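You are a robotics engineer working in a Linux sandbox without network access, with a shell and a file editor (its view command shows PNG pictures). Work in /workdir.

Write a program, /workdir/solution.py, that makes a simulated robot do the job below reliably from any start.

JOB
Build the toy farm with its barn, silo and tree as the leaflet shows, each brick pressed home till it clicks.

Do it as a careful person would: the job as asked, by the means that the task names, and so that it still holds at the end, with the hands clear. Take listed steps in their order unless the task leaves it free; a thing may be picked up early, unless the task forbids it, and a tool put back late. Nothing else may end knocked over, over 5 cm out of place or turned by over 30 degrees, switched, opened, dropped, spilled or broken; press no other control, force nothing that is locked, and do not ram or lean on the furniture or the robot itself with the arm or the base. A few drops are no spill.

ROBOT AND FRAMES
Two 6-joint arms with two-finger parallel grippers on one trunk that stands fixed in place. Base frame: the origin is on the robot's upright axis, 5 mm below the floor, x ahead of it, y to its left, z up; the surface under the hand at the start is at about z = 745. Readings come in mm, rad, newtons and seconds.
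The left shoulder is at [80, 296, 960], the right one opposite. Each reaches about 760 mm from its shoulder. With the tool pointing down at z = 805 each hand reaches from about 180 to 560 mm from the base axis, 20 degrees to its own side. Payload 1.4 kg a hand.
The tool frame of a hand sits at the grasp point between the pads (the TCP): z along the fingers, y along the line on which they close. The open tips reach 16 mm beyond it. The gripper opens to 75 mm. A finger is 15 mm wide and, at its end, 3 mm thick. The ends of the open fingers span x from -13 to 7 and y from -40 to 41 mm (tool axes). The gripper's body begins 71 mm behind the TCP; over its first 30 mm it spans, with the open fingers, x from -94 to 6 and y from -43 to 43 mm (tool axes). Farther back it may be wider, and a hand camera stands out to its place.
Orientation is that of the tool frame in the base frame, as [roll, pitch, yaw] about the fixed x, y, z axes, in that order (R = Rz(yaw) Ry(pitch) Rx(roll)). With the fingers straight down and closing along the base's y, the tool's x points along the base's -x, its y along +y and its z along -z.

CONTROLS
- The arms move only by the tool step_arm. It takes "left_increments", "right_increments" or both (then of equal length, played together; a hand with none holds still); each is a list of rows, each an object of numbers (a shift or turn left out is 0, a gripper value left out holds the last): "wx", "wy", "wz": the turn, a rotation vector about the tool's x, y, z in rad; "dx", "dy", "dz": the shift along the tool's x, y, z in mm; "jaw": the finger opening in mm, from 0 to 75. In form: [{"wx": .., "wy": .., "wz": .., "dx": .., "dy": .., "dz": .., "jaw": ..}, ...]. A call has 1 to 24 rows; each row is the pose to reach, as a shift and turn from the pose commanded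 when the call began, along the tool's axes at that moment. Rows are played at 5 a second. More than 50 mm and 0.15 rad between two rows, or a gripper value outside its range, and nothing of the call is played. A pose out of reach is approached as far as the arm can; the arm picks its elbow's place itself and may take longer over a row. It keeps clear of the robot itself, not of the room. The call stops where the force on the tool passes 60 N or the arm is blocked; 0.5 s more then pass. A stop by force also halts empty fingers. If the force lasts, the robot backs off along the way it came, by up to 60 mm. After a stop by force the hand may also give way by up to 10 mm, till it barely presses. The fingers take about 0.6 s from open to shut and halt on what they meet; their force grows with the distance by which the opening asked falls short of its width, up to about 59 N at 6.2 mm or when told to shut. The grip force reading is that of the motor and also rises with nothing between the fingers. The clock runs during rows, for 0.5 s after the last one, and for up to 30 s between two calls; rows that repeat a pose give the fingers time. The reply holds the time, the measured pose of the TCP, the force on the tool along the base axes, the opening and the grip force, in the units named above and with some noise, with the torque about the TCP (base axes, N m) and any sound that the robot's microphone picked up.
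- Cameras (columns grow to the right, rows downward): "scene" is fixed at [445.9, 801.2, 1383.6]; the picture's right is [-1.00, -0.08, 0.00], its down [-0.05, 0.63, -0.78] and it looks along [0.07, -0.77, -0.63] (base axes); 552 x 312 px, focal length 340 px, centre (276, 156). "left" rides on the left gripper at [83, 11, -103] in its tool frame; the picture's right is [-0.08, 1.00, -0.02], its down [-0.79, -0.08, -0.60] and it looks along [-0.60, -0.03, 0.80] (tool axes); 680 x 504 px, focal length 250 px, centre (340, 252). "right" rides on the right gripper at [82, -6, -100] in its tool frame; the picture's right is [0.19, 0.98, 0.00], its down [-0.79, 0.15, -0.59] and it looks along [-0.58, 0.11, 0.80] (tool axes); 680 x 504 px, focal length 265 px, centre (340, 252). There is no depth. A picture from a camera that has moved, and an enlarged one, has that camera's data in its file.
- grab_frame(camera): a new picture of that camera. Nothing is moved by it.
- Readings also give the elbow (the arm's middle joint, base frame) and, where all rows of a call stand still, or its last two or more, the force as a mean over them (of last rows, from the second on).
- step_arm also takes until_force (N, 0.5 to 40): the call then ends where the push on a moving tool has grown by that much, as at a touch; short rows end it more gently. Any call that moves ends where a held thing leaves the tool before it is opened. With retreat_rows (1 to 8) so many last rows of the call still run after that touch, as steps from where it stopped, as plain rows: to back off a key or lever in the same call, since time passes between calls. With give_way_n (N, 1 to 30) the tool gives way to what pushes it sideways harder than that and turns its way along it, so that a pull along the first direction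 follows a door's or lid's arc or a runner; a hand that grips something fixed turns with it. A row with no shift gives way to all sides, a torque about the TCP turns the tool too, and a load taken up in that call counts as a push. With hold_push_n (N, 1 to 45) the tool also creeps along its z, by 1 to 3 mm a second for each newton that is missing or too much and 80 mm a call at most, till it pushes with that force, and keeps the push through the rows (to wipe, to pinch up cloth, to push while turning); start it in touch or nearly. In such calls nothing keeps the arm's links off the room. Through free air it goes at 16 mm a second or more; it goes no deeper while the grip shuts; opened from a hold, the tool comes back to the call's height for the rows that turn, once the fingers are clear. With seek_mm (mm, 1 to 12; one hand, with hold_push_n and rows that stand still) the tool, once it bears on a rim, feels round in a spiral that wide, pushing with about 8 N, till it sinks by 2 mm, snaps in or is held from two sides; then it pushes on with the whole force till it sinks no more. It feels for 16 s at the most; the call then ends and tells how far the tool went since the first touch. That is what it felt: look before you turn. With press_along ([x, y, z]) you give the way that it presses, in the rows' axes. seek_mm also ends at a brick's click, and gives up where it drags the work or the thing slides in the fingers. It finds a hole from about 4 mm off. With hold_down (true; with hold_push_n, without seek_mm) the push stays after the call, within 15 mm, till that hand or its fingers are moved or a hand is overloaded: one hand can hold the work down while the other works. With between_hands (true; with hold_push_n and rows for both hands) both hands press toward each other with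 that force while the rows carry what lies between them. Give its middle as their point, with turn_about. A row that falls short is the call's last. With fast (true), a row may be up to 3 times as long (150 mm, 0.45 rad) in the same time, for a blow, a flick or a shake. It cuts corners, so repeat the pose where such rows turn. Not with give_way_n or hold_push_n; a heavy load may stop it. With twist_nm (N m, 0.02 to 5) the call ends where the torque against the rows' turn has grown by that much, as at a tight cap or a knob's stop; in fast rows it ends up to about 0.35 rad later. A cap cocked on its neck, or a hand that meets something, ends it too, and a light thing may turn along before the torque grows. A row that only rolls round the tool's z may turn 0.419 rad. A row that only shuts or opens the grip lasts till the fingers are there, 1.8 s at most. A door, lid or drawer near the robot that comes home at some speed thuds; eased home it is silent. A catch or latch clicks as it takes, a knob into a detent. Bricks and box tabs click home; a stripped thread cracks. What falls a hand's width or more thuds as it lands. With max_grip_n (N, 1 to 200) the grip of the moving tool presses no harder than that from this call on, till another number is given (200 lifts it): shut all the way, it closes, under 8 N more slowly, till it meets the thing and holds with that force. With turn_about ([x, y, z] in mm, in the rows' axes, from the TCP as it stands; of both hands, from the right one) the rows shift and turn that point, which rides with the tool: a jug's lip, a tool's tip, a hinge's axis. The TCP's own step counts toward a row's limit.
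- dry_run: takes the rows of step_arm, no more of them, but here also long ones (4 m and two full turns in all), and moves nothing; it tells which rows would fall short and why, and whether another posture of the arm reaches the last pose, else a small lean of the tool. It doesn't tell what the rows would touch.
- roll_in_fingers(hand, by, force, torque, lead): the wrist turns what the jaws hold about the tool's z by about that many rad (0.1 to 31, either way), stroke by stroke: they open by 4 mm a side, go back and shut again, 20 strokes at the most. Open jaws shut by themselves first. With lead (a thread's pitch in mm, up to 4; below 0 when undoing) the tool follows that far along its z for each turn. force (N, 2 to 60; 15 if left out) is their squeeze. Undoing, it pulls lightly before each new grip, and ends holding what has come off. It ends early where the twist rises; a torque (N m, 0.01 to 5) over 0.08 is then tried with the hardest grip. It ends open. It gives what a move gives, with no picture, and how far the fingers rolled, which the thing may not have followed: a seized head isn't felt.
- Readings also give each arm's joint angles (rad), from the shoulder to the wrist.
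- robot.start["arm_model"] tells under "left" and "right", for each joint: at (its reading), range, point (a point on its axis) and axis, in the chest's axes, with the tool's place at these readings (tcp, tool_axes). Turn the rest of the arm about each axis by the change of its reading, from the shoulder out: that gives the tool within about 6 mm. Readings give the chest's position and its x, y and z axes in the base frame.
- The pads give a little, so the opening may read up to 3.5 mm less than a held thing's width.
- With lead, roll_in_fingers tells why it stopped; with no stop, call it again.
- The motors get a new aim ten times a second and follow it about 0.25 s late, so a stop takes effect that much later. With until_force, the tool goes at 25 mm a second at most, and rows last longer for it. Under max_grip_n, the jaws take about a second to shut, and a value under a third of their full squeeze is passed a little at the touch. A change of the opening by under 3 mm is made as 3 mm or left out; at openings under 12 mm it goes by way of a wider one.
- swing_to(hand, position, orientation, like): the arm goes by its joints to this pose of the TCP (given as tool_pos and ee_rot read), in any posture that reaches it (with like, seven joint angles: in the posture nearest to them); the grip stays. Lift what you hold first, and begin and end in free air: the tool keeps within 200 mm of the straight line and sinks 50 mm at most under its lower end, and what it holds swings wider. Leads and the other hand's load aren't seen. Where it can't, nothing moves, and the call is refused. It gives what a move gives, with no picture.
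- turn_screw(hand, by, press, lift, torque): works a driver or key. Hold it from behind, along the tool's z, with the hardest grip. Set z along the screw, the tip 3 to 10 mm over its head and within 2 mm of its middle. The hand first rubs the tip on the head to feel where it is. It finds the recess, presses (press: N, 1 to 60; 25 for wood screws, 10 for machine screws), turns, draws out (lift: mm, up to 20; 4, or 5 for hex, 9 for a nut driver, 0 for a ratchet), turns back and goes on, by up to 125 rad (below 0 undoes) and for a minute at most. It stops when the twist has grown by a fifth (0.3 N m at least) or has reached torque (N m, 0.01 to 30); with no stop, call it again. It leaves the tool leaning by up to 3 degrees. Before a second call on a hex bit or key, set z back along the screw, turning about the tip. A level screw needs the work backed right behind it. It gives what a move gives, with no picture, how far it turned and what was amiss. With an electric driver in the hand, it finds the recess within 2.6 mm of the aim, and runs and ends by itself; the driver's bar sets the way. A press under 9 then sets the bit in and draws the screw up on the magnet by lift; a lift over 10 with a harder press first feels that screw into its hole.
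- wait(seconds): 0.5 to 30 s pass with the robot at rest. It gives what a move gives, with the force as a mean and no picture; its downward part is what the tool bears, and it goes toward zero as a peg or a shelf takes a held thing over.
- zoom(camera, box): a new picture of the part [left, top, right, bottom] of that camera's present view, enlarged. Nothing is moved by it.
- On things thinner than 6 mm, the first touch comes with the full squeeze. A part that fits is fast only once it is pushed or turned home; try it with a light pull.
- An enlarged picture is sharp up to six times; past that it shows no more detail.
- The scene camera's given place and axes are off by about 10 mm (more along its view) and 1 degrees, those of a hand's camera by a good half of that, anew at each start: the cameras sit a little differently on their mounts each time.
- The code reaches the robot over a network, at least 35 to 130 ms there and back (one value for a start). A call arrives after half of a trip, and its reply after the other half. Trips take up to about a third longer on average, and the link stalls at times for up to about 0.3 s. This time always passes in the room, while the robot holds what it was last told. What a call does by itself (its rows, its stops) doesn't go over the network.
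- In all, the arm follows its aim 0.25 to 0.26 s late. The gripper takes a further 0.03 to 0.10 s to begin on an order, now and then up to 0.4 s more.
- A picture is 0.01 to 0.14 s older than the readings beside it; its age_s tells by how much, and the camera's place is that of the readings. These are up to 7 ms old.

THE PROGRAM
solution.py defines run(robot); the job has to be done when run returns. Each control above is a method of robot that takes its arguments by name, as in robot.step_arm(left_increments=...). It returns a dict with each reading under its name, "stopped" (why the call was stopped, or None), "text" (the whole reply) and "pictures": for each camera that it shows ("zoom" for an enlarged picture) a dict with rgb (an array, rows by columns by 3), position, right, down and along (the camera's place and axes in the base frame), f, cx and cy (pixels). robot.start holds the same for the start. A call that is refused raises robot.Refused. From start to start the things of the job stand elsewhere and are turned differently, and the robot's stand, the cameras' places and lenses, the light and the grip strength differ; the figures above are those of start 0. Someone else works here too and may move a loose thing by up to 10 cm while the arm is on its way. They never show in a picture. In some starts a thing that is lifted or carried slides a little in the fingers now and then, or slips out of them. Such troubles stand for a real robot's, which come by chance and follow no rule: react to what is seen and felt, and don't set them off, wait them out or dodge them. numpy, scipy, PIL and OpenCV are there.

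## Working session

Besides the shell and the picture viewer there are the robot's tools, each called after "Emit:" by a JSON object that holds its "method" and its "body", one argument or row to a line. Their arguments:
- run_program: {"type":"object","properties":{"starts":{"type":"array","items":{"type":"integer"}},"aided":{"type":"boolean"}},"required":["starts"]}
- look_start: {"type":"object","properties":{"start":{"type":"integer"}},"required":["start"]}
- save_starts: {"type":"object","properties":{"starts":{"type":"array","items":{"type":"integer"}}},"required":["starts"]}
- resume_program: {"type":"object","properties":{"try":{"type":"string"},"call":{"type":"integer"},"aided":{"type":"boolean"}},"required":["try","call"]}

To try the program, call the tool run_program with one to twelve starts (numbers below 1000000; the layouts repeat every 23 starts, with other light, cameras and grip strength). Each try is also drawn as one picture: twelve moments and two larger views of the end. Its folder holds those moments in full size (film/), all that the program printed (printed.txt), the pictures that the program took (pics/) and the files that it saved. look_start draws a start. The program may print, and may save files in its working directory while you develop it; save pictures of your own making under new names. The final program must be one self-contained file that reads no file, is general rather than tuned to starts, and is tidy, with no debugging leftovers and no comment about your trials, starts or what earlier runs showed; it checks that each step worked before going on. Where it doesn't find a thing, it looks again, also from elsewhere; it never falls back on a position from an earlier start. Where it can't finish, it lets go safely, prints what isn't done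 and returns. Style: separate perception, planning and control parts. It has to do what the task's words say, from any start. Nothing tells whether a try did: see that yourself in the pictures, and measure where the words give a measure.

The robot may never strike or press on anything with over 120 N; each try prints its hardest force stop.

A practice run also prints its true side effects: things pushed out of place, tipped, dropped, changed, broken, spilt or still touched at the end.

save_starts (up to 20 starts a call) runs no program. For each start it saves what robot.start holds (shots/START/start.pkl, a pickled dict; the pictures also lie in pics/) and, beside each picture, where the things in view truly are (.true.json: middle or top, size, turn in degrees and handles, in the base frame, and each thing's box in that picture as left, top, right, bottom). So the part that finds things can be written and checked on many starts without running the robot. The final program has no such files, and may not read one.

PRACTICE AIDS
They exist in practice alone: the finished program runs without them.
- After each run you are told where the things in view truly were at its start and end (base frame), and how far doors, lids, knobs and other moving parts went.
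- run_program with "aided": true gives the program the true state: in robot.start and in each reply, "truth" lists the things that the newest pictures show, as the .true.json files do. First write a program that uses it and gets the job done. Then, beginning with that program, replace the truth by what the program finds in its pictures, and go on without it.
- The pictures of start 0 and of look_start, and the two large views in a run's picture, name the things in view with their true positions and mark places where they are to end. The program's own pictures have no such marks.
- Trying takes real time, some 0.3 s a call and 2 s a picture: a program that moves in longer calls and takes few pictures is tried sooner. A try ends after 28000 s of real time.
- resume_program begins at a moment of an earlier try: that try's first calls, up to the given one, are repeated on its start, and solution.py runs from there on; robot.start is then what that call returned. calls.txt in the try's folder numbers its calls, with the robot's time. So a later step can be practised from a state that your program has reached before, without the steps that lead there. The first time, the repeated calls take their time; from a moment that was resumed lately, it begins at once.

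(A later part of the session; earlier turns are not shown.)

Emit:
{"method": "run_program", "body": {
  "starts": [211,205,207,212,213,214,215,216,217,218,219,220]
}}

```text
start 211: the program ran to its end; ended at 1011 s after 822 calls; force stops 0; side effects: none; picture: runs/045_start211/film.png
truly, at the start (base frame, mm): beige base plate middle [462.0, 62.0, 742.0], turned -109.0 degrees; red two-by-three brick middle [295.0, 104.0, 749.0], turned -31.0 degrees; red two-by-three brick middle [546.0, -286.0, 749.0], turned 50.0 degrees; yellow two-by-two brick middle [307.0, -139.0, 749.0], turned 84.0 degrees; red two-by-three brick middle [402.0, -397.0, 749.0], turned 46.0 degrees; red two-by-three brick middle [612.0, -141.0, 749.0], turned -105.0 degrees; white three-by-six building plate middle [473.0, 211.0, 742.0], turned -60.0 degrees; red two-by-three brick middle [316.0, 306.0, 749.0], turned -152.0 degrees; grey two-by-three sloped brick middle [467.0, 505.0, 749.0], turned -126.0 degrees; grey two-by-three sloped brick middle [360.0, -120.0, 749.0], turned 166.0 degrees; grey two-by-three sloped brick middle [562.0, 183.0, 749.0], turned -73.0 degrees; grey two-by-three sloped brick middle [363.0, 394.0, 749.0], turned -69.0 degrees; white two-by-three building tile middle [462.0, 332.0, 740.0], turned 53.0 degrees; blue round brick middle [323.0, 190.0, 749.0], turned -139.0 degrees; white round brick middle [301.0, 17.0, 749.0], turned 59.0 degrees; blue round brick middle [525.0, -161.0, 749.0], turned -8.0 degrees
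truly, at the end (base frame, mm): beige base plate middle [458.0, 63.0, 742.0], turned -109.0 degrees; red two-by-three brick middle [501.0, 116.0, 755.0], turned -19.0 degrees; red two-by-three brick middle [480.0, 55.0, 774.0], turned 161.0 degrees; yellow two-by-two brick middle [498.0, 83.0, 755.0], turned -19.0 degrees; red two-by-three brick middle [501.0, 116.0, 774.0], turned 161.0 degrees; red two-by-three brick middle [491.0, 86.0, 800.0], turned -19.0 degrees; white three-by-six building plate middle [491.0, 86.0, 787.0], turned -109.0 degrees; red two-by-three brick middle [480.0, 55.0, 755.0], turned 161.0 degrees; grey two-by-three sloped brick middle [496.0, 101.0, 819.0], turned 71.0 degrees; grey two-by-three sloped brick middle [501.0, 116.0, 800.0], turned 71.0 degrees; grey two-by-three sloped brick middle [485.0, 70.0, 819.0], turned -109.0 degrees; grey two-by-three sloped brick middle [480.0, 55.0, 800.0], turned -109.0 degrees; white two-by-three building tile middle [491.0, 86.0, 830.0], turned -19.0 degrees; blue round brick middle [467.0, -8.0, 793.0], turned -109.0 degrees; white round brick middle [467.0, -8.0, 774.0], turned -19.0 degrees; blue round brick middle [467.0, -8.0, 755.0], turned 71.0 degrees
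The farm is built.

start 205: the program ran to its end; ended at 1217 s after 972 calls; force stops 0; side effects: none; picture: runs/045_start205/film.png
truly, at the start (base frame, mm): beige base plate middle [409.0, -100.0, 745.0], turned 124.0 degrees; red two-by-three brick middle [331.0, -432.0, 751.0], turned 139.0 degrees; red two-by-three brick middle [532.0, -529.0, 751.0], turned -75.0 degrees; yellow two-by-two brick middle [448.0, 388.0, 751.0], turned -18.0 degrees; red two-by-three brick middle [319.0, 122.0, 751.0], turned -23.0 degrees; red two-by-three brick middle [379.0, 235.0, 751.0], turned -18.0 degrees; white three-by-six building plate middle [551.0, 396.0, 745.0], turned -161.0 degrees; red two-by-three brick middle [583.0, 327.0, 751.0], turned -161.0 degrees; grey two-by-three sloped brick middle [501.0, 184.0, 751.0], turned -60.0 degrees; grey two-by-three sloped brick middle [472.0, -389.0, 751.0], turned -163.0 degrees; grey two-by-three sloped brick middle [594.0, -83.0, 751.0], turned -160.0 degrees; grey two-by-three sloped brick middle [400.0, -454.0, 751.0], turned -19.0 degrees; white two-by-three building tile middle [330.0, 305.0, 743.0], turned -128.0 degrees; blue round brick middle [497.0, -292.0, 751.0], turned -102.0 degrees; white round brick middle [409.0, -271.0, 751.0], turned -123.0 degrees; blue round brick middle [307.0, -214.0, 751.0], turned 104.0 degrees
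truly, at the end (base frame, mm): beige base plate middle [401.0, -102.0, 745.0], turned 123.0 degrees; red two-by-three brick middle [386.0, -35.0, 758.0], turned -147.0 degrees; red two-by-three brick middle [421.0, -89.0, 777.0], turned 33.0 degrees; yellow two-by-two brick middle [411.0, -58.0, 758.0], turned -57.0 degrees; red two-by-three brick middle [421.0, -89.0, 758.0], turned 33.0 degrees; red two-by-three brick middle [386.0, -35.0, 777.0], turned -147.0 degrees; white three-by-six building plate middle [404.0, -62.0, 790.0], turned 123.0 degrees; red two-by-three brick middle [404.0, -62.0, 803.0], turned -147.0 degrees; grey two-by-three sloped brick middle [412.0, -76.0, 822.0], turned -57.0 degrees; grey two-by-three sloped brick middle [386.0, -35.0, 803.0], turned 123.0 degrees; grey two-by-three sloped brick middle [395.0, -49.0, 822.0], turned 123.0 degrees; grey two-by-three sloped brick middle [421.0, -89.0, 803.0], turned -57.0 degrees; white two-by-three building tile middle [404.0, -62.0, 833.0], turned -147.0 degrees; blue round brick middle [463.0, -138.0, 796.0], turned -147.0 degrees; white round brick middle [463.0, -138.0, 777.0], turned -147.0 degrees; blue round brick middle [463.0, -138.0, 758.0], turned 33.0 degrees
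The farm is built.

start 207: the program ran to its end; ended at 1264 s after 968 calls; force stops 0; side effects: none; picture: runs/045_start207/film.png
truly, at the start (base frame, mm): beige base plate middle [435.0, -43.0, 750.0], turned -92.0 degrees; red two-by-three brick middle [489.0, -287.0, 757.0], turned -50.0 degrees; red two-by-three brick middle [353.0, -398.0, 757.0], turned -148.0 degrees; yellow two-by-two brick middle [393.0, -178.0, 757.0], turned 121.0 degrees; red two-by-three brick middle [484.0, -177.0, 757.0], turned 43.0 degrees; red two-by-three brick middle [614.0, -202.0, 757.0], turned 136.0 degrees; white three-by-six building plate middle [528.0, 210.0, 750.0], turned 0.0 degrees; red two-by-three brick middle [621.0, -114.0, 757.0], turned -136.0 degrees; grey two-by-three sloped brick middle [501.0, 304.0, 757.0], turned 111.0 degrees; grey two-by-three sloped brick middle [326.0, -87.0, 757.0], turned 111.0 degrees; grey two-by-three sloped brick middle [402.0, -236.0, 757.0], turned 100.0 degrees; grey two-by-three sloped brick middle [454.0, 408.0, 757.0], turned 43.0 degrees; white two-by-three building tile middle [699.0, 388.0, 748.0], turned 171.0 degrees; blue round brick middle [470.0, 139.0, 757.0], turned 130.0 degrees; white round brick middle [625.0, -352.0, 757.0], turned -2.0 degrees; blue round brick middle [532.0, -470.0, 757.0], turned -38.0 degrees
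truly, at the end (base frame, mm): beige base plate middle [432.0, -43.0, 750.0], turned -91.0 degrees; red two-by-three brick middle [456.0, -43.0, 763.0], turned -1.0 degrees; red two-by-three brick middle [457.0, 21.0, 782.0], turned 179.0 degrees; yellow two-by-two brick middle [465.0, -11.0, 763.0], turned 179.0 degrees; red two-by-three brick middle [457.0, 21.0, 763.0], turned -1.0 degrees; red two-by-three brick middle [456.0, -43.0, 782.0], turned -1.0 degrees; white three-by-six building plate middle [457.0, -11.0, 795.0], turned -91.0 degrees; red two-by-three brick middle [457.0, -11.0, 808.0], turned 179.0 degrees; grey two-by-three sloped brick middle [457.0, 5.0, 827.0], turned 89.0 degrees; grey two-by-three sloped brick middle [457.0, 21.0, 808.0], turned 89.0 degrees; grey two-by-three sloped brick middle [456.0, -43.0, 808.0], turned -91.0 degrees; grey two-by-three sloped brick middle [456.0, -27.0, 827.0], turned -91.0 degrees; white two-by-three building tile middle [457.0, -11.0, 838.0], turned 179.0 degrees; blue round brick middle [463.0, -107.0, 801.0], turned 89.0 degrees; white round brick middle [463.0, -107.0, 782.0], turned -1.0 degrees; blue round brick middle [464.0, -107.0, 763.0], turned -1.0 degrees
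The farm is built.

start 212: the program ran to its end; ended at 1408 s after 1043 calls; force stops 0; side effects: none; picture: runs/045_start212/film.png
truly, at the start (base frame, mm): beige base plate middle [475.0, -15.0, 755.0], turned -157.0 degrees; red two-by-three brick middle [582.0, 280.0, 761.0], turned -117.0 degrees; red two-by-three brick middle [619.0, -82.0, 761.0], turned 163.0 degrees; yellow two-by-two brick middle [434.0, -356.0, 761.0], turned -68.0 degrees; red two-by-three brick middle [530.0, -498.0, 761.0], turned 136.0 degrees; red two-by-three brick middle [515.0, 140.0, 761.0], turned -142.0 degrees; white three-by-six building plate middle [723.0, 291.0, 755.0], turned -91.0 degrees; red two-by-three brick middle [425.0, 407.0, 761.0], turned -120.0 degrees; grey two-by-three sloped brick middle [671.0, -491.0, 761.0], turned 178.0 degrees; grey two-by-three sloped brick middle [667.0, -292.0, 761.0], turned 90.0 degrees; grey two-by-three sloped brick middle [432.0, -255.0, 761.0], turned 91.0 degrees; grey two-by-three sloped brick middle [606.0, -371.0, 761.0], turned 17.0 degrees; white two-by-three building tile middle [403.0, 231.0, 753.0], turned 72.0 degrees; blue round brick middle [637.0, -160.0, 761.0], turned -173.0 degrees; white round brick middle [398.0, 141.0, 761.0], turned 179.0 degrees; blue round brick middle [489.0, -189.0, 761.0], turned 73.0 degrees
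truly, at the end (base frame, mm): beige base plate middle [453.0, -87.0, 755.0], turned -156.0 degrees; red two-by-three brick middle [463.0, -109.0, 787.0], turned -66.0 degrees; red two-by-three brick middle [492.0, -96.0, 812.0], turned 113.0 degrees; red two-by-three brick middle [522.0, -84.0, 787.0], turned 114.0 degrees; white three-by-six building plate middle [492.0, -96.0, 799.0], turned -156.0 degrees; red two-by-three brick middle [463.0, -109.0, 767.0], turned 114.0 degrees; grey two-by-three sloped brick middle [478.0, -103.0, 831.0], turned -156.0 degrees; grey two-by-three sloped brick middle [507.0, -90.0, 832.0], turned 24.0 degrees; grey two-by-three sloped brick middle [522.0, -84.0, 812.0], turned 24.0 degrees; grey two-by-three sloped brick middle [463.0, -109.0, 812.0], turned -156.0 degrees; white two-by-three building tile middle [492.0, -96.0, 842.0], turned -66.0 degrees; blue round brick middle [407.0, -142.0, 806.0], turned -157.0 degrees; white round brick middle [407.0, -142.0, 825.0], turned 113.0 degrees; blue round brick middle [408.0, -142.0, 768.0], turned 24.0 degrees; white round brick middle [407.0, -142.0, 787.0], turned -156.0 degrees; grey round brick middle [407.0, -142.0, 844.0], turned 113.0 degrees
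The farm is built.

start 213: the program ran to its end; ended at 1108 s after 884 calls; force stops 0; side effects: none; picture: runs/045_start213/film.png
truly, at the start (base frame, mm): beige base plate middle [427.0, 116.0, 750.0], turned -79.0 degrees; red two-by-three brick middle [477.0, 573.0, 757.0], turned -70.0 degrees; red two-by-three brick middle [320.0, 599.0, 757.0], turned -60.0 degrees; yellow two-by-two brick middle [296.0, 123.0, 757.0], turned -20.0 degrees; red two-by-three brick middle [600.0, 46.0, 757.0], turned 113.0 degrees; red two-by-three brick middle [482.0, -180.0, 757.0], turned 5.0 degrees; white three-by-six building plate middle [440.0, 330.0, 750.0], turned 49.0 degrees; red two-by-three brick middle [476.0, -267.0, 757.0], turned -22.0 degrees; grey two-by-three sloped brick middle [388.0, -196.0, 757.0], turned -105.0 degrees; grey two-by-three sloped brick middle [331.0, 293.0, 757.0], turned 23.0 degrees; grey two-by-three sloped brick middle [560.0, -233.0, 757.0], turned 130.0 degrees; grey two-by-three sloped brick middle [413.0, -99.0, 757.0], turned 67.0 degrees; white two-by-three building tile middle [332.0, 496.0, 748.0], turned -49.0 degrees; blue round brick middle [407.0, 425.0, 757.0], turned -105.0 degrees; white round brick middle [515.0, 395.0, 757.0], turned 13.0 degrees; blue round brick middle [296.0, -27.0, 757.0], turned 76.0 degrees
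truly, at the end (base frame, mm): beige base plate middle [419.0, 118.0, 750.0], turned -79.0 degrees; red two-by-three brick middle [443.0, 123.0, 763.0], turned -169.0 degrees; red two-by-three brick middle [430.0, 186.0, 763.0], turned -169.0 degrees; yellow two-by-two brick middle [444.0, 156.0, 763.0], turned 11.0 degrees; red two-by-three brick middle [436.0, 154.0, 808.0], turned 11.0 degrees; red two-by-three brick middle [443.0, 123.0, 782.0], turned -169.0 degrees; white three-by-six building plate middle [436.0, 154.0, 795.0], turned -79.0 degrees; red two-by-three brick middle [430.0, 186.0, 782.0], turned -169.0 degrees; grey two-by-three sloped brick middle [433.0, 170.0, 827.0], turned 101.0 degrees; grey two-by-three sloped brick middle [443.0, 123.0, 808.0], turned -79.0 degrees; grey two-by-three sloped brick middle [440.0, 139.0, 827.0], turned -79.0 degrees; grey two-by-three sloped brick middle [430.0, 186.0, 808.0], turned 101.0 degrees; white two-by-three building tile middle [437.0, 154.0, 838.0], turned 11.0 degrees; blue round brick middle [463.0, 62.0, 802.0], turned -169.0 degrees; white round brick middle [463.0, 62.0, 821.0], turned 11.0 degrees; blue round brick middle [463.0, 62.0, 763.0], turned 101.0 degrees
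The farm is built.

start 214: the program ran to its end; ended at 1093 s after 851 calls; force stops 0; side effects: none; picture: runs/045_start214/film.png
truly, at the start (base frame, mm): beige base plate middle [488.0, 81.0, 751.0], turned -80.0 degrees; red two-by-three brick middle [380.0, 197.0, 758.0], turned 143.0 degrees; red two-by-three brick middle [374.0, -275.0, 758.0], turned 109.0 degrees; yellow two-by-two brick middle [335.0, 141.0, 758.0], turned -111.0 degrees; red two-by-three brick middle [329.0, 261.0, 758.0], turned -34.0 degrees; red two-by-three brick middle [387.0, 340.0, 758.0], turned 113.0 degrees; white three-by-six building plate middle [451.0, 462.0, 751.0], turned 162.0 degrees; red two-by-three brick middle [614.0, 96.0, 758.0], turned -94.0 degrees; grey two-by-three sloped brick middle [513.0, -191.0, 758.0], turned -24.0 degrees; grey two-by-three sloped brick middle [365.0, 22.0, 758.0], turned 64.0 degrees; grey two-by-three sloped brick middle [421.0, 245.0, 758.0], turned 88.0 degrees; grey two-by-three sloped brick middle [605.0, -212.0, 758.0], turned -95.0 degrees; white two-by-three building tile middle [349.0, 535.0, 749.0], turned -56.0 degrees; blue round brick middle [525.0, 259.0, 758.0], turned -10.0 degrees; white round brick middle [577.0, 185.0, 758.0], turned 139.0 degrees; blue round brick middle [467.0, 581.0, 758.0], turned 165.0 degrees
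truly, at the end (base frame, mm): beige base plate middle [451.0, 130.0, 751.0], turned -82.0 degrees; red two-by-three brick middle [474.0, 133.0, 764.0], turned 8.0 degrees; red two-by-three brick middle [474.0, 133.0, 783.0], turned -172.0 degrees; yellow two-by-two brick middle [478.0, 166.0, 764.0], turned -172.0 degrees; red two-by-three brick middle [466.0, 197.0, 764.0], turned 8.0 degrees; red two-by-three brick middle [466.0, 197.0, 783.0], turned -172.0 degrees; white three-by-six building plate middle [470.0, 165.0, 796.0], turned 98.0 degrees; red two-by-three brick middle [470.0, 165.0, 809.0], turned -172.0 degrees; grey two-by-three sloped brick middle [468.0, 181.0, 828.0], turned 98.0 degrees; grey two-by-three sloped brick middle [466.0, 197.0, 809.0], turned 98.0 degrees; grey two-by-three sloped brick middle [474.0, 133.0, 809.0], turned -82.0 degrees; grey two-by-three sloped brick middle [472.0, 149.0, 828.0], turned -82.0 degrees; white two-by-three building tile middle [470.0, 165.0, 839.0], turned -172.0 degrees; blue round brick middle [491.0, 71.0, 764.0], turned 8.0 degrees; white round brick middle [491.0, 71.0, 783.0], turned -172.0 degrees; blue round brick middle [491.0, 71.0, 802.0], turned 98.0 degrees
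The farm is built.

start 215: the program ran to its end; ended at 1087 s after 870 calls; force stops 0; side effects: none; picture: runs/045_start215/film.png
truly, at the start (base frame, mm): beige base plate middle [422.0, 71.0, 744.0], turned -61.0 degrees; red two-by-three brick middle [323.0, -275.0, 751.0], turned -18.0 degrees; red two-by-three brick middle [481.0, -107.0, 751.0], turned 29.0 degrees; yellow two-by-two brick middle [403.0, -139.0, 751.0], turned -69.0 degrees; red two-by-three brick middle [577.0, 24.0, 751.0], turned -36.0 degrees; red two-by-three brick middle [407.0, -383.0, 751.0], turned -149.0 degrees; white three-by-six building plate middle [262.0, 391.0, 744.0], turned -128.0 degrees; red two-by-three brick middle [673.0, -192.0, 751.0], turned 83.0 degrees; grey two-by-three sloped brick middle [301.0, 156.0, 751.0], turned -90.0 degrees; grey two-by-three sloped brick middle [412.0, 381.0, 751.0], turned 151.0 degrees; grey two-by-three sloped brick middle [365.0, -70.0, 751.0], turned 27.0 degrees; grey two-by-three sloped brick middle [588.0, 108.0, 751.0], turned -121.0 degrees; white two-by-three building tile middle [407.0, 499.0, 742.0], turned -161.0 degrees; blue round brick middle [469.0, 220.0, 751.0], turned -67.0 degrees; white round brick middle [579.0, -340.0, 751.0], turned -63.0 degrees; blue round brick middle [308.0, -60.0, 751.0], turned 94.0 degrees
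truly, at the end (base frame, mm): beige base plate middle [411.0, 78.0, 744.0], turned -63.0 degrees; red two-by-three brick middle [432.0, 89.0, 757.0], turned 27.0 degrees; red two-by-three brick middle [403.0, 145.0, 757.0], turned 27.0 degrees; yellow two-by-two brick middle [424.0, 121.0, 757.0], turned -63.0 degrees; red two-by-three brick middle [432.0, 89.0, 776.0], turned -153.0 degrees; red two-by-three brick middle [403.0, 145.0, 776.0], turned -153.0 degrees; white three-by-six building plate middle [417.0, 117.0, 789.0], turned 117.0 degrees; red two-by-three brick middle [417.0, 117.0, 802.0], turned -153.0 degrees; grey two-by-three sloped brick middle [432.0, 89.0, 802.0], turned -63.0 degrees; grey two-by-three sloped brick middle [403.0, 145.0, 802.0], turned 117.0 degrees; grey two-by-three sloped brick middle [410.0, 131.0, 821.0], turned 117.0 degrees; grey two-by-three sloped brick middle [424.0, 103.0, 821.0], turned -63.0 degrees; white two-by-three building tile middle [417.0, 117.0, 832.0], turned -153.0 degrees; blue round brick middle [468.0, 35.0, 757.0], turned -63.0 degrees; white round brick middle [468.0, 35.0, 776.0], turned 27.0 degrees; blue round brick middle [468.0, 35.0, 796.0], turned 117.0 degrees
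The farm is built.

start 216: the program ran to its end; ended at 1210 s after 921 calls; force stops 0; side effects: none; picture: runs/045_start216/film.png
truly, at the start (base frame, mm): beige base plate middle [520.0, 88.0, 751.0], turned -160.0 degrees; red two-by-three brick middle [424.0, -47.0, 758.0], turned 142.0 degrees; red two-by-three brick middle [568.0, 452.0, 758.0], turned 48.0 degrees; yellow two-by-two brick middle [445.0, 379.0, 758.0], turned 141.0 degrees; red two-by-three brick middle [370.0, 472.0, 758.0], turned 41.0 degrees; red two-by-three brick middle [343.0, 97.0, 758.0], turned 150.0 degrees; white three-by-six building plate middle [277.0, 574.0, 751.0], turned -154.0 degrees; red two-by-three brick middle [443.0, 268.0, 758.0], turned -122.0 degrees; grey two-by-three sloped brick middle [513.0, -167.0, 758.0], turned 124.0 degrees; grey two-by-three sloped brick middle [551.0, -38.0, 758.0], turned -68.0 degrees; grey two-by-three sloped brick middle [631.0, 141.0, 758.0], turned 41.0 degrees; grey two-by-three sloped brick middle [650.0, -294.0, 758.0], turned -137.0 degrees; white two-by-three building tile middle [496.0, 303.0, 749.0], turned -37.0 degrees; blue round brick middle [390.0, 160.0, 758.0], turned -87.0 degrees; white round brick middle [412.0, -174.0, 758.0], turned -64.0 degrees; blue round brick middle [546.0, 231.0, 758.0], turned -116.0 degrees
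truly, at the end (base frame, mm): beige base plate middle [423.0, 144.0, 751.0], turned -159.0 degrees; red two-by-three brick middle [492.0, 145.0, 784.0], turned 111.0 degrees; red two-by-three brick middle [462.0, 133.0, 809.0], turned 111.0 degrees; yellow two-by-two brick middle [465.0, 126.0, 764.0], turned 111.0 degrees; red two-by-three brick middle [432.0, 122.0, 784.0], turned -69.0 degrees; red two-by-three brick middle [432.0, 122.0, 764.0], turned 111.0 degrees; white three-by-six building plate middle [462.0, 133.0, 796.0], turned -159.0 degrees; red two-by-three brick middle [492.0, 145.0, 764.0], turned 111.0 degrees; grey two-by-three sloped brick middle [492.0, 145.0, 809.0], turned 21.0 degrees; grey two-by-three sloped brick middle [477.0, 139.0, 828.0], turned 21.0 degrees; grey two-by-three sloped brick middle [447.0, 127.0, 828.0], turned -159.0 degrees; grey two-by-three sloped brick middle [432.0, 122.0, 809.0], turned -159.0 degrees; white two-by-three building tile middle [462.0, 133.0, 839.0], turned -69.0 degrees; blue round brick middle [375.0, 91.0, 764.0], turned -69.0 degrees; white round brick middle [375.0, 91.0, 822.0], turned -69.0 degrees; blue round brick middle [375.0, 91.0, 803.0], turned -159.0 degrees
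The farm is built.

start 217: the program ran to its end; ended at 1280 s after 948 calls; force stops 0; side effects: none; picture: runs/045_start217/film.png
truly, at the start (base frame, mm): beige base plate middle [470.0, 88.0, 748.0], turned -173.0 degrees; red two-by-three brick middle [502.0, -147.0, 755.0], turned 68.0 degrees; red two-by-three brick middle [462.0, -230.0, 755.0], turned 179.0 degrees; yellow two-by-two brick middle [421.0, 333.0, 755.0], turned 22.0 degrees; red two-by-three brick middle [534.0, -270.0, 755.0], turned -62.0 degrees; red two-by-three brick middle [624.0, 222.0, 755.0], turned -73.0 degrees; white three-by-six building plate middle [325.0, 245.0, 748.0], turned 93.0 degrees; red two-by-three brick middle [513.0, 290.0, 755.0], turned -10.0 degrees; grey two-by-three sloped brick middle [429.0, 454.0, 755.0], turned -111.0 degrees; grey two-by-three sloped brick middle [624.0, 366.0, 755.0], turned 174.0 degrees; grey two-by-three sloped brick middle [677.0, -63.0, 755.0], turned -14.0 degrees; grey two-by-three sloped brick middle [325.0, 348.0, 755.0], turned -31.0 degrees; white two-by-three building tile middle [569.0, 504.0, 746.0], turned 15.0 degrees; blue round brick middle [324.0, -9.0, 755.0], turned -41.0 degrees; white round brick middle [627.0, 116.0, 755.0], turned 2.0 degrees; blue round brick middle [499.0, -35.0, 755.0], turned 132.0 degrees
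truly, at the end (base frame, mm): beige base plate middle [427.0, 108.0, 748.0], turned -174.0 degrees; red two-by-three brick middle [430.0, 84.0, 761.0], turned 96.0 degrees; red two-by-three brick middle [462.0, 87.0, 806.0], turned -84.0 degrees; yellow two-by-two brick middle [463.0, 79.0, 761.0], turned 7.0 degrees; red two-by-three brick middle [430.0, 84.0, 780.0], turned -84.0 degrees; red two-by-three brick middle [494.0, 91.0, 780.0], turned -84.0 degrees; white three-by-six building plate middle [462.0, 87.0, 793.0], turned -174.0 degrees; red two-by-three brick middle [494.0, 91.0, 761.0], turned -84.0 degrees; grey two-by-three sloped brick middle [430.0, 84.0, 806.0], turned -174.0 degrees; grey two-by-three sloped brick middle [478.0, 89.0, 825.0], turned 6.0 degrees; grey two-by-three sloped brick middle [446.0, 86.0, 825.0], turned -174.0 degrees; grey two-by-three sloped brick middle [494.0, 91.0, 806.0], turned 6.0 degrees; white two-by-three building tile middle [462.0, 87.0, 836.0], turned -84.0 degrees; blue round brick middle [367.0, 69.0, 761.0], turned -84.0 degrees; white round brick middle [367.0, 68.0, 819.0], turned 6.0 degrees; blue round brick middle [367.0, 68.0, 800.0], turned -174.0 degrees
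The farm is built.

start 218: the program ran to its end; ended at 1035 s after 821 calls; force stops 0; side effects: none; picture: runs/045_start218/film.png
truly, at the start (base frame, mm): beige base plate middle [444.0, 62.0, 740.0], turned 20.0 degrees; red two-by-three brick middle [216.0, 471.0, 746.0], turned 97.0 degrees; red two-by-three brick middle [314.0, 297.0, 746.0], turned -92.0 degrees; yellow two-by-two brick middle [300.0, 381.0, 746.0], turned -106.0 degrees; red two-by-three brick middle [584.0, -4.0, 746.0], turned -159.0 degrees; red two-by-three brick middle [451.0, -307.0, 746.0], turned -105.0 degrees; white three-by-six building plate middle [347.0, 544.0, 740.0], turned -32.0 degrees; red two-by-three brick middle [251.0, 205.0, 746.0], turned 115.0 degrees; grey two-by-three sloped brick middle [437.0, -227.0, 746.0], turned 45.0 degrees; grey two-by-three sloped brick middle [618.0, -82.0, 746.0], turned 63.0 degrees; grey two-by-three sloped brick middle [521.0, -107.0, 746.0], turned 146.0 degrees; grey two-by-three sloped brick middle [638.0, -157.0, 746.0], turned 163.0 degrees; white two-by-three building tile middle [446.0, 502.0, 738.0], turned -81.0 degrees; blue round brick middle [351.0, 246.0, 746.0], turned -29.0 degrees; white round brick middle [303.0, 103.0, 746.0], turned 172.0 degrees; blue round brick middle [261.0, 319.0, 746.0], turned 144.0 degrees
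truly, at the end (base frame, mm): beige base plate middle [439.0, 65.0, 740.0], turned 20.0 degrees; red two-by-three brick middle [447.0, 42.0, 772.0], turned 110.0 degrees; red two-by-three brick middle [507.0, 64.0, 753.0], turned 110.0 degrees; yellow two-by-two brick middle [480.0, 45.0, 753.0], turned -160.0 degrees; red two-by-three brick middle [477.0, 53.0, 798.0], turned -70.0 degrees; red two-by-three brick middle [447.0, 42.0, 753.0], turned -70.0 degrees; white three-by-six building plate middle [477.0, 53.0, 785.0], turned 20.0 degrees; red two-by-three brick middle [507.0, 64.0, 772.0], turned 110.0 degrees; grey two-by-three sloped brick middle [507.0, 64.0, 798.0], turned 20.0 degrees; grey two-by-three sloped brick middle [462.0, 47.0, 817.0], turned -160.0 degrees; grey two-by-three sloped brick middle [447.0, 42.0, 798.0], turned -160.0 degrees; grey two-by-three sloped brick middle [492.0, 58.0, 817.0], turned 20.0 degrees; white two-by-three building tile middle [477.0, 53.0, 827.0], turned 110.0 degrees; blue round brick middle [390.0, 13.0, 753.0], turned -70.0 degrees; white round brick middle [390.0, 13.0, 810.0], turned -160.0 degrees; blue round brick middle [390.0, 13.0, 791.0], turned 20.0 degrees
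The farm is built.

start 219: the program ran to its end; ended at 1065 s after 835 calls; force stops 0; side effects: none; picture: runs/045_start219/film.png
truly, at the start (base frame, mm): beige base plate middle [391.0, -2.0, 741.0], turned 18.0 degrees; red two-by-three brick middle [531.0, -186.0, 747.0], turned 60.0 degrees; red two-by-three brick middle [559.0, 120.0, 747.0], turned -118.0 degrees; yellow two-by-two brick middle [581.0, -13.0, 747.0], turned -26.0 degrees; red two-by-three brick middle [364.0, 143.0, 747.0], turned -77.0 degrees; red two-by-three brick middle [256.0, 425.0, 747.0], turned -63.0 degrees; white three-by-six building plate middle [413.0, 374.0, 741.0], turned -86.0 degrees; red two-by-three brick middle [604.0, 476.0, 747.0], turned -25.0 degrees; grey two-by-three sloped brick middle [437.0, -332.0, 747.0], turned 96.0 degrees; grey two-by-three sloped brick middle [303.0, 528.0, 747.0], turned 107.0 degrees; grey two-by-three sloped brick middle [581.0, -133.0, 747.0], turned 61.0 degrees; grey two-by-three sloped brick middle [430.0, -241.0, 747.0], turned 45.0 degrees; white two-by-three building tile middle [557.0, 279.0, 739.0], turned 35.0 degrees; blue round brick middle [419.0, 497.0, 747.0], turned 176.0 degrees; white round brick middle [575.0, 180.0, 747.0], turned -38.0 degrees; blue round brick middle [505.0, 31.0, 747.0], turned 23.0 degrees
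truly, at the end (base frame, mm): beige base plate middle [389.0, 0.0, 741.0], turned 17.0 degrees; red two-by-three brick middle [457.0, -5.0, 754.0], turned 107.0 degrees; red two-by-three brick middle [457.0, -5.0, 773.0], turned -73.0 degrees; yellow two-by-two brick middle [429.0, -21.0, 754.0], turned -73.0 degrees; red two-by-three brick middle [396.0, -23.0, 754.0], turned -73.0 degrees; red two-by-three brick middle [396.0, -23.0, 773.0], turned -73.0 degrees; white three-by-six building plate middle [426.0, -14.0, 786.0], turned -163.0 degrees; red two-by-three brick middle [426.0, -14.0, 799.0], turned -73.0 degrees; grey two-by-three sloped brick middle [396.0, -23.0, 798.0], turned -163.0 degrees; grey two-by-three sloped brick middle [411.0, -18.0, 818.0], turned -163.0 degrees; grey two-by-three sloped brick middle [442.0, -9.0, 818.0], turned 17.0 degrees; grey two-by-three sloped brick middle [457.0, -5.0, 799.0], turned 17.0 degrees; white two-by-three building tile middle [427.0, -14.0, 828.0], turned -73.0 degrees; blue round brick middle [337.0, -49.0, 754.0], turned 107.0 degrees; white round brick middle [337.0, -49.0, 811.0], turned -73.0 degrees; blue round brick middle [337.0, -49.0, 792.0], turned -73.0 degrees
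The farm is built.

start 220: the program ran to its end; ended at 1081 s after 873 calls; force stops 0; side effects: none; picture: runs/045_start220/film.png
truly, at the start (base frame, mm): beige base plate middle [517.0, 16.0, 748.0], turned -5.0 degrees; red two-by-three brick middle [545.0, 295.0, 755.0], turned -11.0 degrees; red two-by-three brick middle [542.0, 432.0, 755.0], turned 2.0 degrees; yellow two-by-two brick middle [315.0, 520.0, 755.0], turned 23.0 degrees; red two-by-three brick middle [381.0, 65.0, 755.0], turned -166.0 degrees; red two-by-three brick middle [592.0, -143.0, 755.0], turned -12.0 degrees; white three-by-six building plate middle [403.0, 190.0, 748.0], turned -92.0 degrees; red two-by-three brick middle [470.0, -105.0, 755.0], turned 106.0 degrees; grey two-by-three sloped brick middle [424.0, 322.0, 755.0], turned 136.0 degrees; grey two-by-three sloped brick middle [510.0, 225.0, 755.0], turned -84.0 degrees; grey two-by-three sloped brick middle [442.0, -255.0, 755.0], turned -173.0 degrees; grey two-by-three sloped brick middle [281.0, 370.0, 755.0], turned 16.0 degrees; white two-by-three building tile middle [657.0, 436.0, 746.0], turned 118.0 degrees; blue round brick middle [312.0, 23.0, 755.0], turned -168.0 degrees; white round brick middle [572.0, -210.0, 755.0], turned -117.0 degrees; blue round brick middle [466.0, 367.0, 755.0], turned 14.0 degrees
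truly, at the end (base frame, mm): beige base plate middle [421.0, 29.0, 748.0], turned -5.0 degrees; red two-by-three brick middle [359.0, 58.0, 780.0], turned -95.0 degrees; red two-by-three brick middle [423.0, 53.0, 780.0], turned -95.0 degrees; yellow two-by-two brick middle [392.0, 64.0, 761.0], turned -5.0 degrees; red two-by-three brick middle [423.0, 53.0, 761.0], turned -95.0 degrees; red two-by-three brick middle [391.0, 56.0, 806.0], turned 85.0 degrees; white three-by-six building plate middle [391.0, 56.0, 793.0], turned -5.0 degrees; red two-by-three brick middle [359.0, 58.0, 761.0], turned 85.0 degrees; grey two-by-three sloped brick middle [424.0, 322.0, 755.0], turned 136.0 degrees; grey two-by-three sloped brick middle [425.0, 55.0, 810.0], turned -9.0 degrees; grey two-by-three sloped brick middle [359.0, 58.0, 806.0], turned 175.0 degrees; grey two-by-three sloped brick middle [281.0, 370.0, 755.0], turned 16.0 degrees; white two-by-three building tile middle [657.0, 436.0, 746.0], turned 118.0 degrees; blue round brick middle [312.0, 23.0, 755.0], turned -168.0 degrees; white round brick middle [572.0, -210.0, 755.0], turned -117.0 degrees; blue round brick middle [466.0, 367.0, 755.0], turned 14.0 degrees
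Giving up: there was no headway.
Not done: grey slope of step 5, grey slope of step 6, grey slope of step 6, white tile of step 7, blue round of step 8, white roun
```

```bash
cd /workdir && python dev/sum.py '045*'; grep -n "SETBACK\|PLACE\|PICK\|TIP PRESS" runs/045_start220/trace.txt | cut -c1-170 | tail -50
```

```text
045_start205 1217s  18 12t 18 12 x18 30 xx18 18 18 18 18 x18t 12 18 18 18p 12t 12p 18 12t
045_start207 1264s  18 12t 18 18 <246 right arm did not get there: stopped in row 5 (right hand): ><247 DROPPED red brick [ 594.6 -168.    50.5] [121.  160.8  45.6 >pp<slid 279> 18 .38 18p .<POP457> .T480:24 24 18d 24t 12 12p 18dp 12p <slid 839><slid 844>.T846:24 12p x12 12t
045_start211 1011s  24 12t x24p 24 24 ...T307:38 24p 24 24 24 24 24t xxx18 18 12 18 18t 12 18 12t
045_start212 1408s pS 18 12tp 18p x18p 18dp x<slid 401>.T403:38 18p 18p 18dddddddddd <650 base plate is not where it was> 12d 18p 18t 12 p 18 12dp 18t 12 12 t
045_start213 1108s  x18 12t 18p 18p 18 .38 x.T387:24p 24 18p 18p 24 30t 12 12 x<slid 692>18 12 x18t 12 12d 12t
045_start214 1093s pS 12 12t 12 18p 18 24 xx18d 12 12p 18ddp 12 <slid 554><slid 557><slid 570><slid 572><slid 574><slid 579>.T581:24 12 12 x12p 12 12t   12t
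045_start215 1087s <78 red brick is not where it was> 12 12tp x18 12p 12 24 12p 12 12 12d 18 x18t   .x  12t 12 12 t
045_start216 1210s ppS 12 t x12 x12 18 24p 12 12p 12d 12ddp 18 12t   12  tp  xxxd t
045_start217 1280s S 18 12t 18 24 24 x.38 x24p 24 30p x24ddp 24 30t 12 18 18p 18 18t 12 x18d 18t
045_start218 1035s  18 12t 18 18 x30 .38 24p 18 18p 24p<484 left arm did not get there: out of reach> 24 24t 12 18 12 12 18t 12 18 18t
045_start219 1065s  24p x12t 18 x24 18 30 18p 12 24 18 x18 18t 12 12 12 12 18t 18 18 12t
045_start220 1081s pS 24<POP169>T170:24 18t 24 24 24 ..46 x24p 18 <slid 461>xxxx...T546:46T562:46T577:46<592 grey slope of step 5 did not click>T594:46T610:46T624:46<639 grey slope of step 5 did not click>T641:46T654:46T671:46<684 grey slope of step 5 did not click>T686:46T703:46T716:46<733 grey slope of step 5 did not click>T735:46T752:46T766:46<781 grey slope of step 5 did not click>T783:46T799:46T815:46<831 grey slope of step 5 did not click>T833:46T851:<853 grey slope of step 5 is not on its studs><855 SETBACK no hand can get at the seat of the grey slope of ste><857 SETBACK no hand can get at the seat of the grey slope of ste><859 SETBACK no hand can get at the seat of the grey slope of ste><861 SETBACK n
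152:[213 292s] PICK red brick left [294.6 154.7 751.4] tilt 8.0 width 47.5
161:[221 302s] PLACE red brick of step 2 left [1. 0. 0.]
190:[246 327s] PICK red brick left [548.2 291.9 753.6] tilt 8.0 width 31.5
199:[254 337s] PLACE red brick of step 3 left [0. 0. 0.]
223:[271 355s] PICK red brick left [546.4 430.1 753. ] tilt 16.0 width 31.5
232:[279 366s] PLACE red brick of step 3 left [0. 0. 0.]
263:[303 389s] PICK white plate left [404.  188.4 746.5] tilt 8.0 width 47.5
273:[312 399s] PLACE white plate of step 4 left [0. 0. 0.]
296:[331 419s] PICK grey slope right [ 444.6 -257.7  752.5] tilt 8.0 width 47.5
305:[340 434s] PLACE grey slope of step 5 right [0. 0. 0.]
383:[404 489s] PICK red brick right [ 593.2 -144.7  751.5] tilt 24.0 width 31.5
400:[425 515s] PICK red brick right [ 511.3 -130.1  752. ] tilt 16.0 width 47.5
409:[433 526s] PLACE red brick of step 5 right [1. 0. 0.]
431:[449 543s] PICK grey slope left [511.5 222.1 752.5] tilt 8.0 width 47.5
440:[459 561s] PLACE grey slope of step 5 left [1. 0. 0.]
552:[546 636s] TIP PRESS grey slope of step 5 left [-5.5 24.  74.6] 180.0 open 1
565:[562 656s] TIP PRESS grey slope of step 5 left [-5.5  8.  74.6] 180.0 open 1
577:[577 673s] TIP PRESS grey slope of step 5 left [-5.5 40.  74.6] 180.0 open 1
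589:[592 692s] SETBACK the grey slope of step 5 did not click
590:[594 694s] TIP PRESS grey slope of step 5 left [-5.5 24.  74.6] 180.0 open 1
603:[610 716s] TIP PRESS grey slope of step 5 left [-5.5  8.  74.6] 180.0 open 1
614:[624 732s] TIP PRESS grey slope of step 5 left [-5.5 40.  74.6] 180.0 open 1
626:[639 749s] SETBACK the grey slope of step 5 did not click
627:[641 751s] TIP PRESS grey slope of step 5 left [-5.5 24.  74.6] 180.0 open 1
637:[654 766s] TIP PRESS grey slope of step 5 left [-5.5  8.  74.6] 180.0 open 1
651:[671 785s] TIP PRESS grey slope of step 5 left [-5.5 40.  74.6] 180.0 open 1
661:[684 803s] SETBACK the grey slope of step 5 did not click
662:[686 805s] TIP PRESS grey slope of step 5 left [-5.5 24.  74.6] 180.0 open 1
676:[703 827s] TIP PRESS grey slope of step 5 left [-5.5  8.  74.6] 180.0 open 1
686:[716 841s] TIP PRESS grey slope of step 5 left [-5.5 40.  74.6] 180.0 open 1
700:[733 859s] SETBACK the grey slope of step 5 did not click
701:[735 861s] TIP PRESS grey slope of step 5 right [-5.5 24.  74.6] 164.0 open 1
713:[752 888s] TIP PRESS grey slope of step 5 right [-5.5  8.  74.6] 164.0 open 1
724:[766 904s] TIP PRESS grey slope of step 5 left [-5.5 40.  74.6] 170.0 open 1
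735:[781 929s] SETBACK the grey slope of step 5 did not click
736:[783 931s] TIP PRESS grey slope of step 5 right [-5.5 24.  74.6] 164.0 open 1
748:[799 956s] TIP PRESS grey slope of step 5 left [-5.5  8.  74.6] 180.0 open 1
759:[815 982s] TIP PRESS grey slope of step 5 right [-5.5 40.  74.6] 156.0 open 1
770:[831 1008s] SETBACK the grey slope of step 5 did not click
771:[833 1010s] TIP PRESS grey slope of step 5 left [-5.5 24.  74.6] 180.0 open 1
784:[851 1038s] TIP PRESS grey slope of step 5 left [-5.5  8.  74.6] 180.0 open 1
786:[853 1040s] SETBACK the grey slope of step 5 is not on its studs
787:[855 1042s] SETBACK no hand can get at the seat of the grey slope of step 5
789:[857 1044s] SETBACK no hand can get at the seat of the grey slope of step 5
791:[859 1048s] SETBACK no hand can get at the seat of the grey slope of step 5
793:[861 1052s] SETBACK no hand can get at the seat of the grey slope of step 5
795:[863 1056s] SETBACK no hand can get at the seat of the grey slope of step 5
797:[865 1060s] SETBACK no hand can get at the seat of the grey slope of step 5
799:[867 1064s] SETBACK no hand can get at the seat of the grey slope of step 5
801:[869 1068s] SETBACK no hand can get at the seat of the grey slope of step 5
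```

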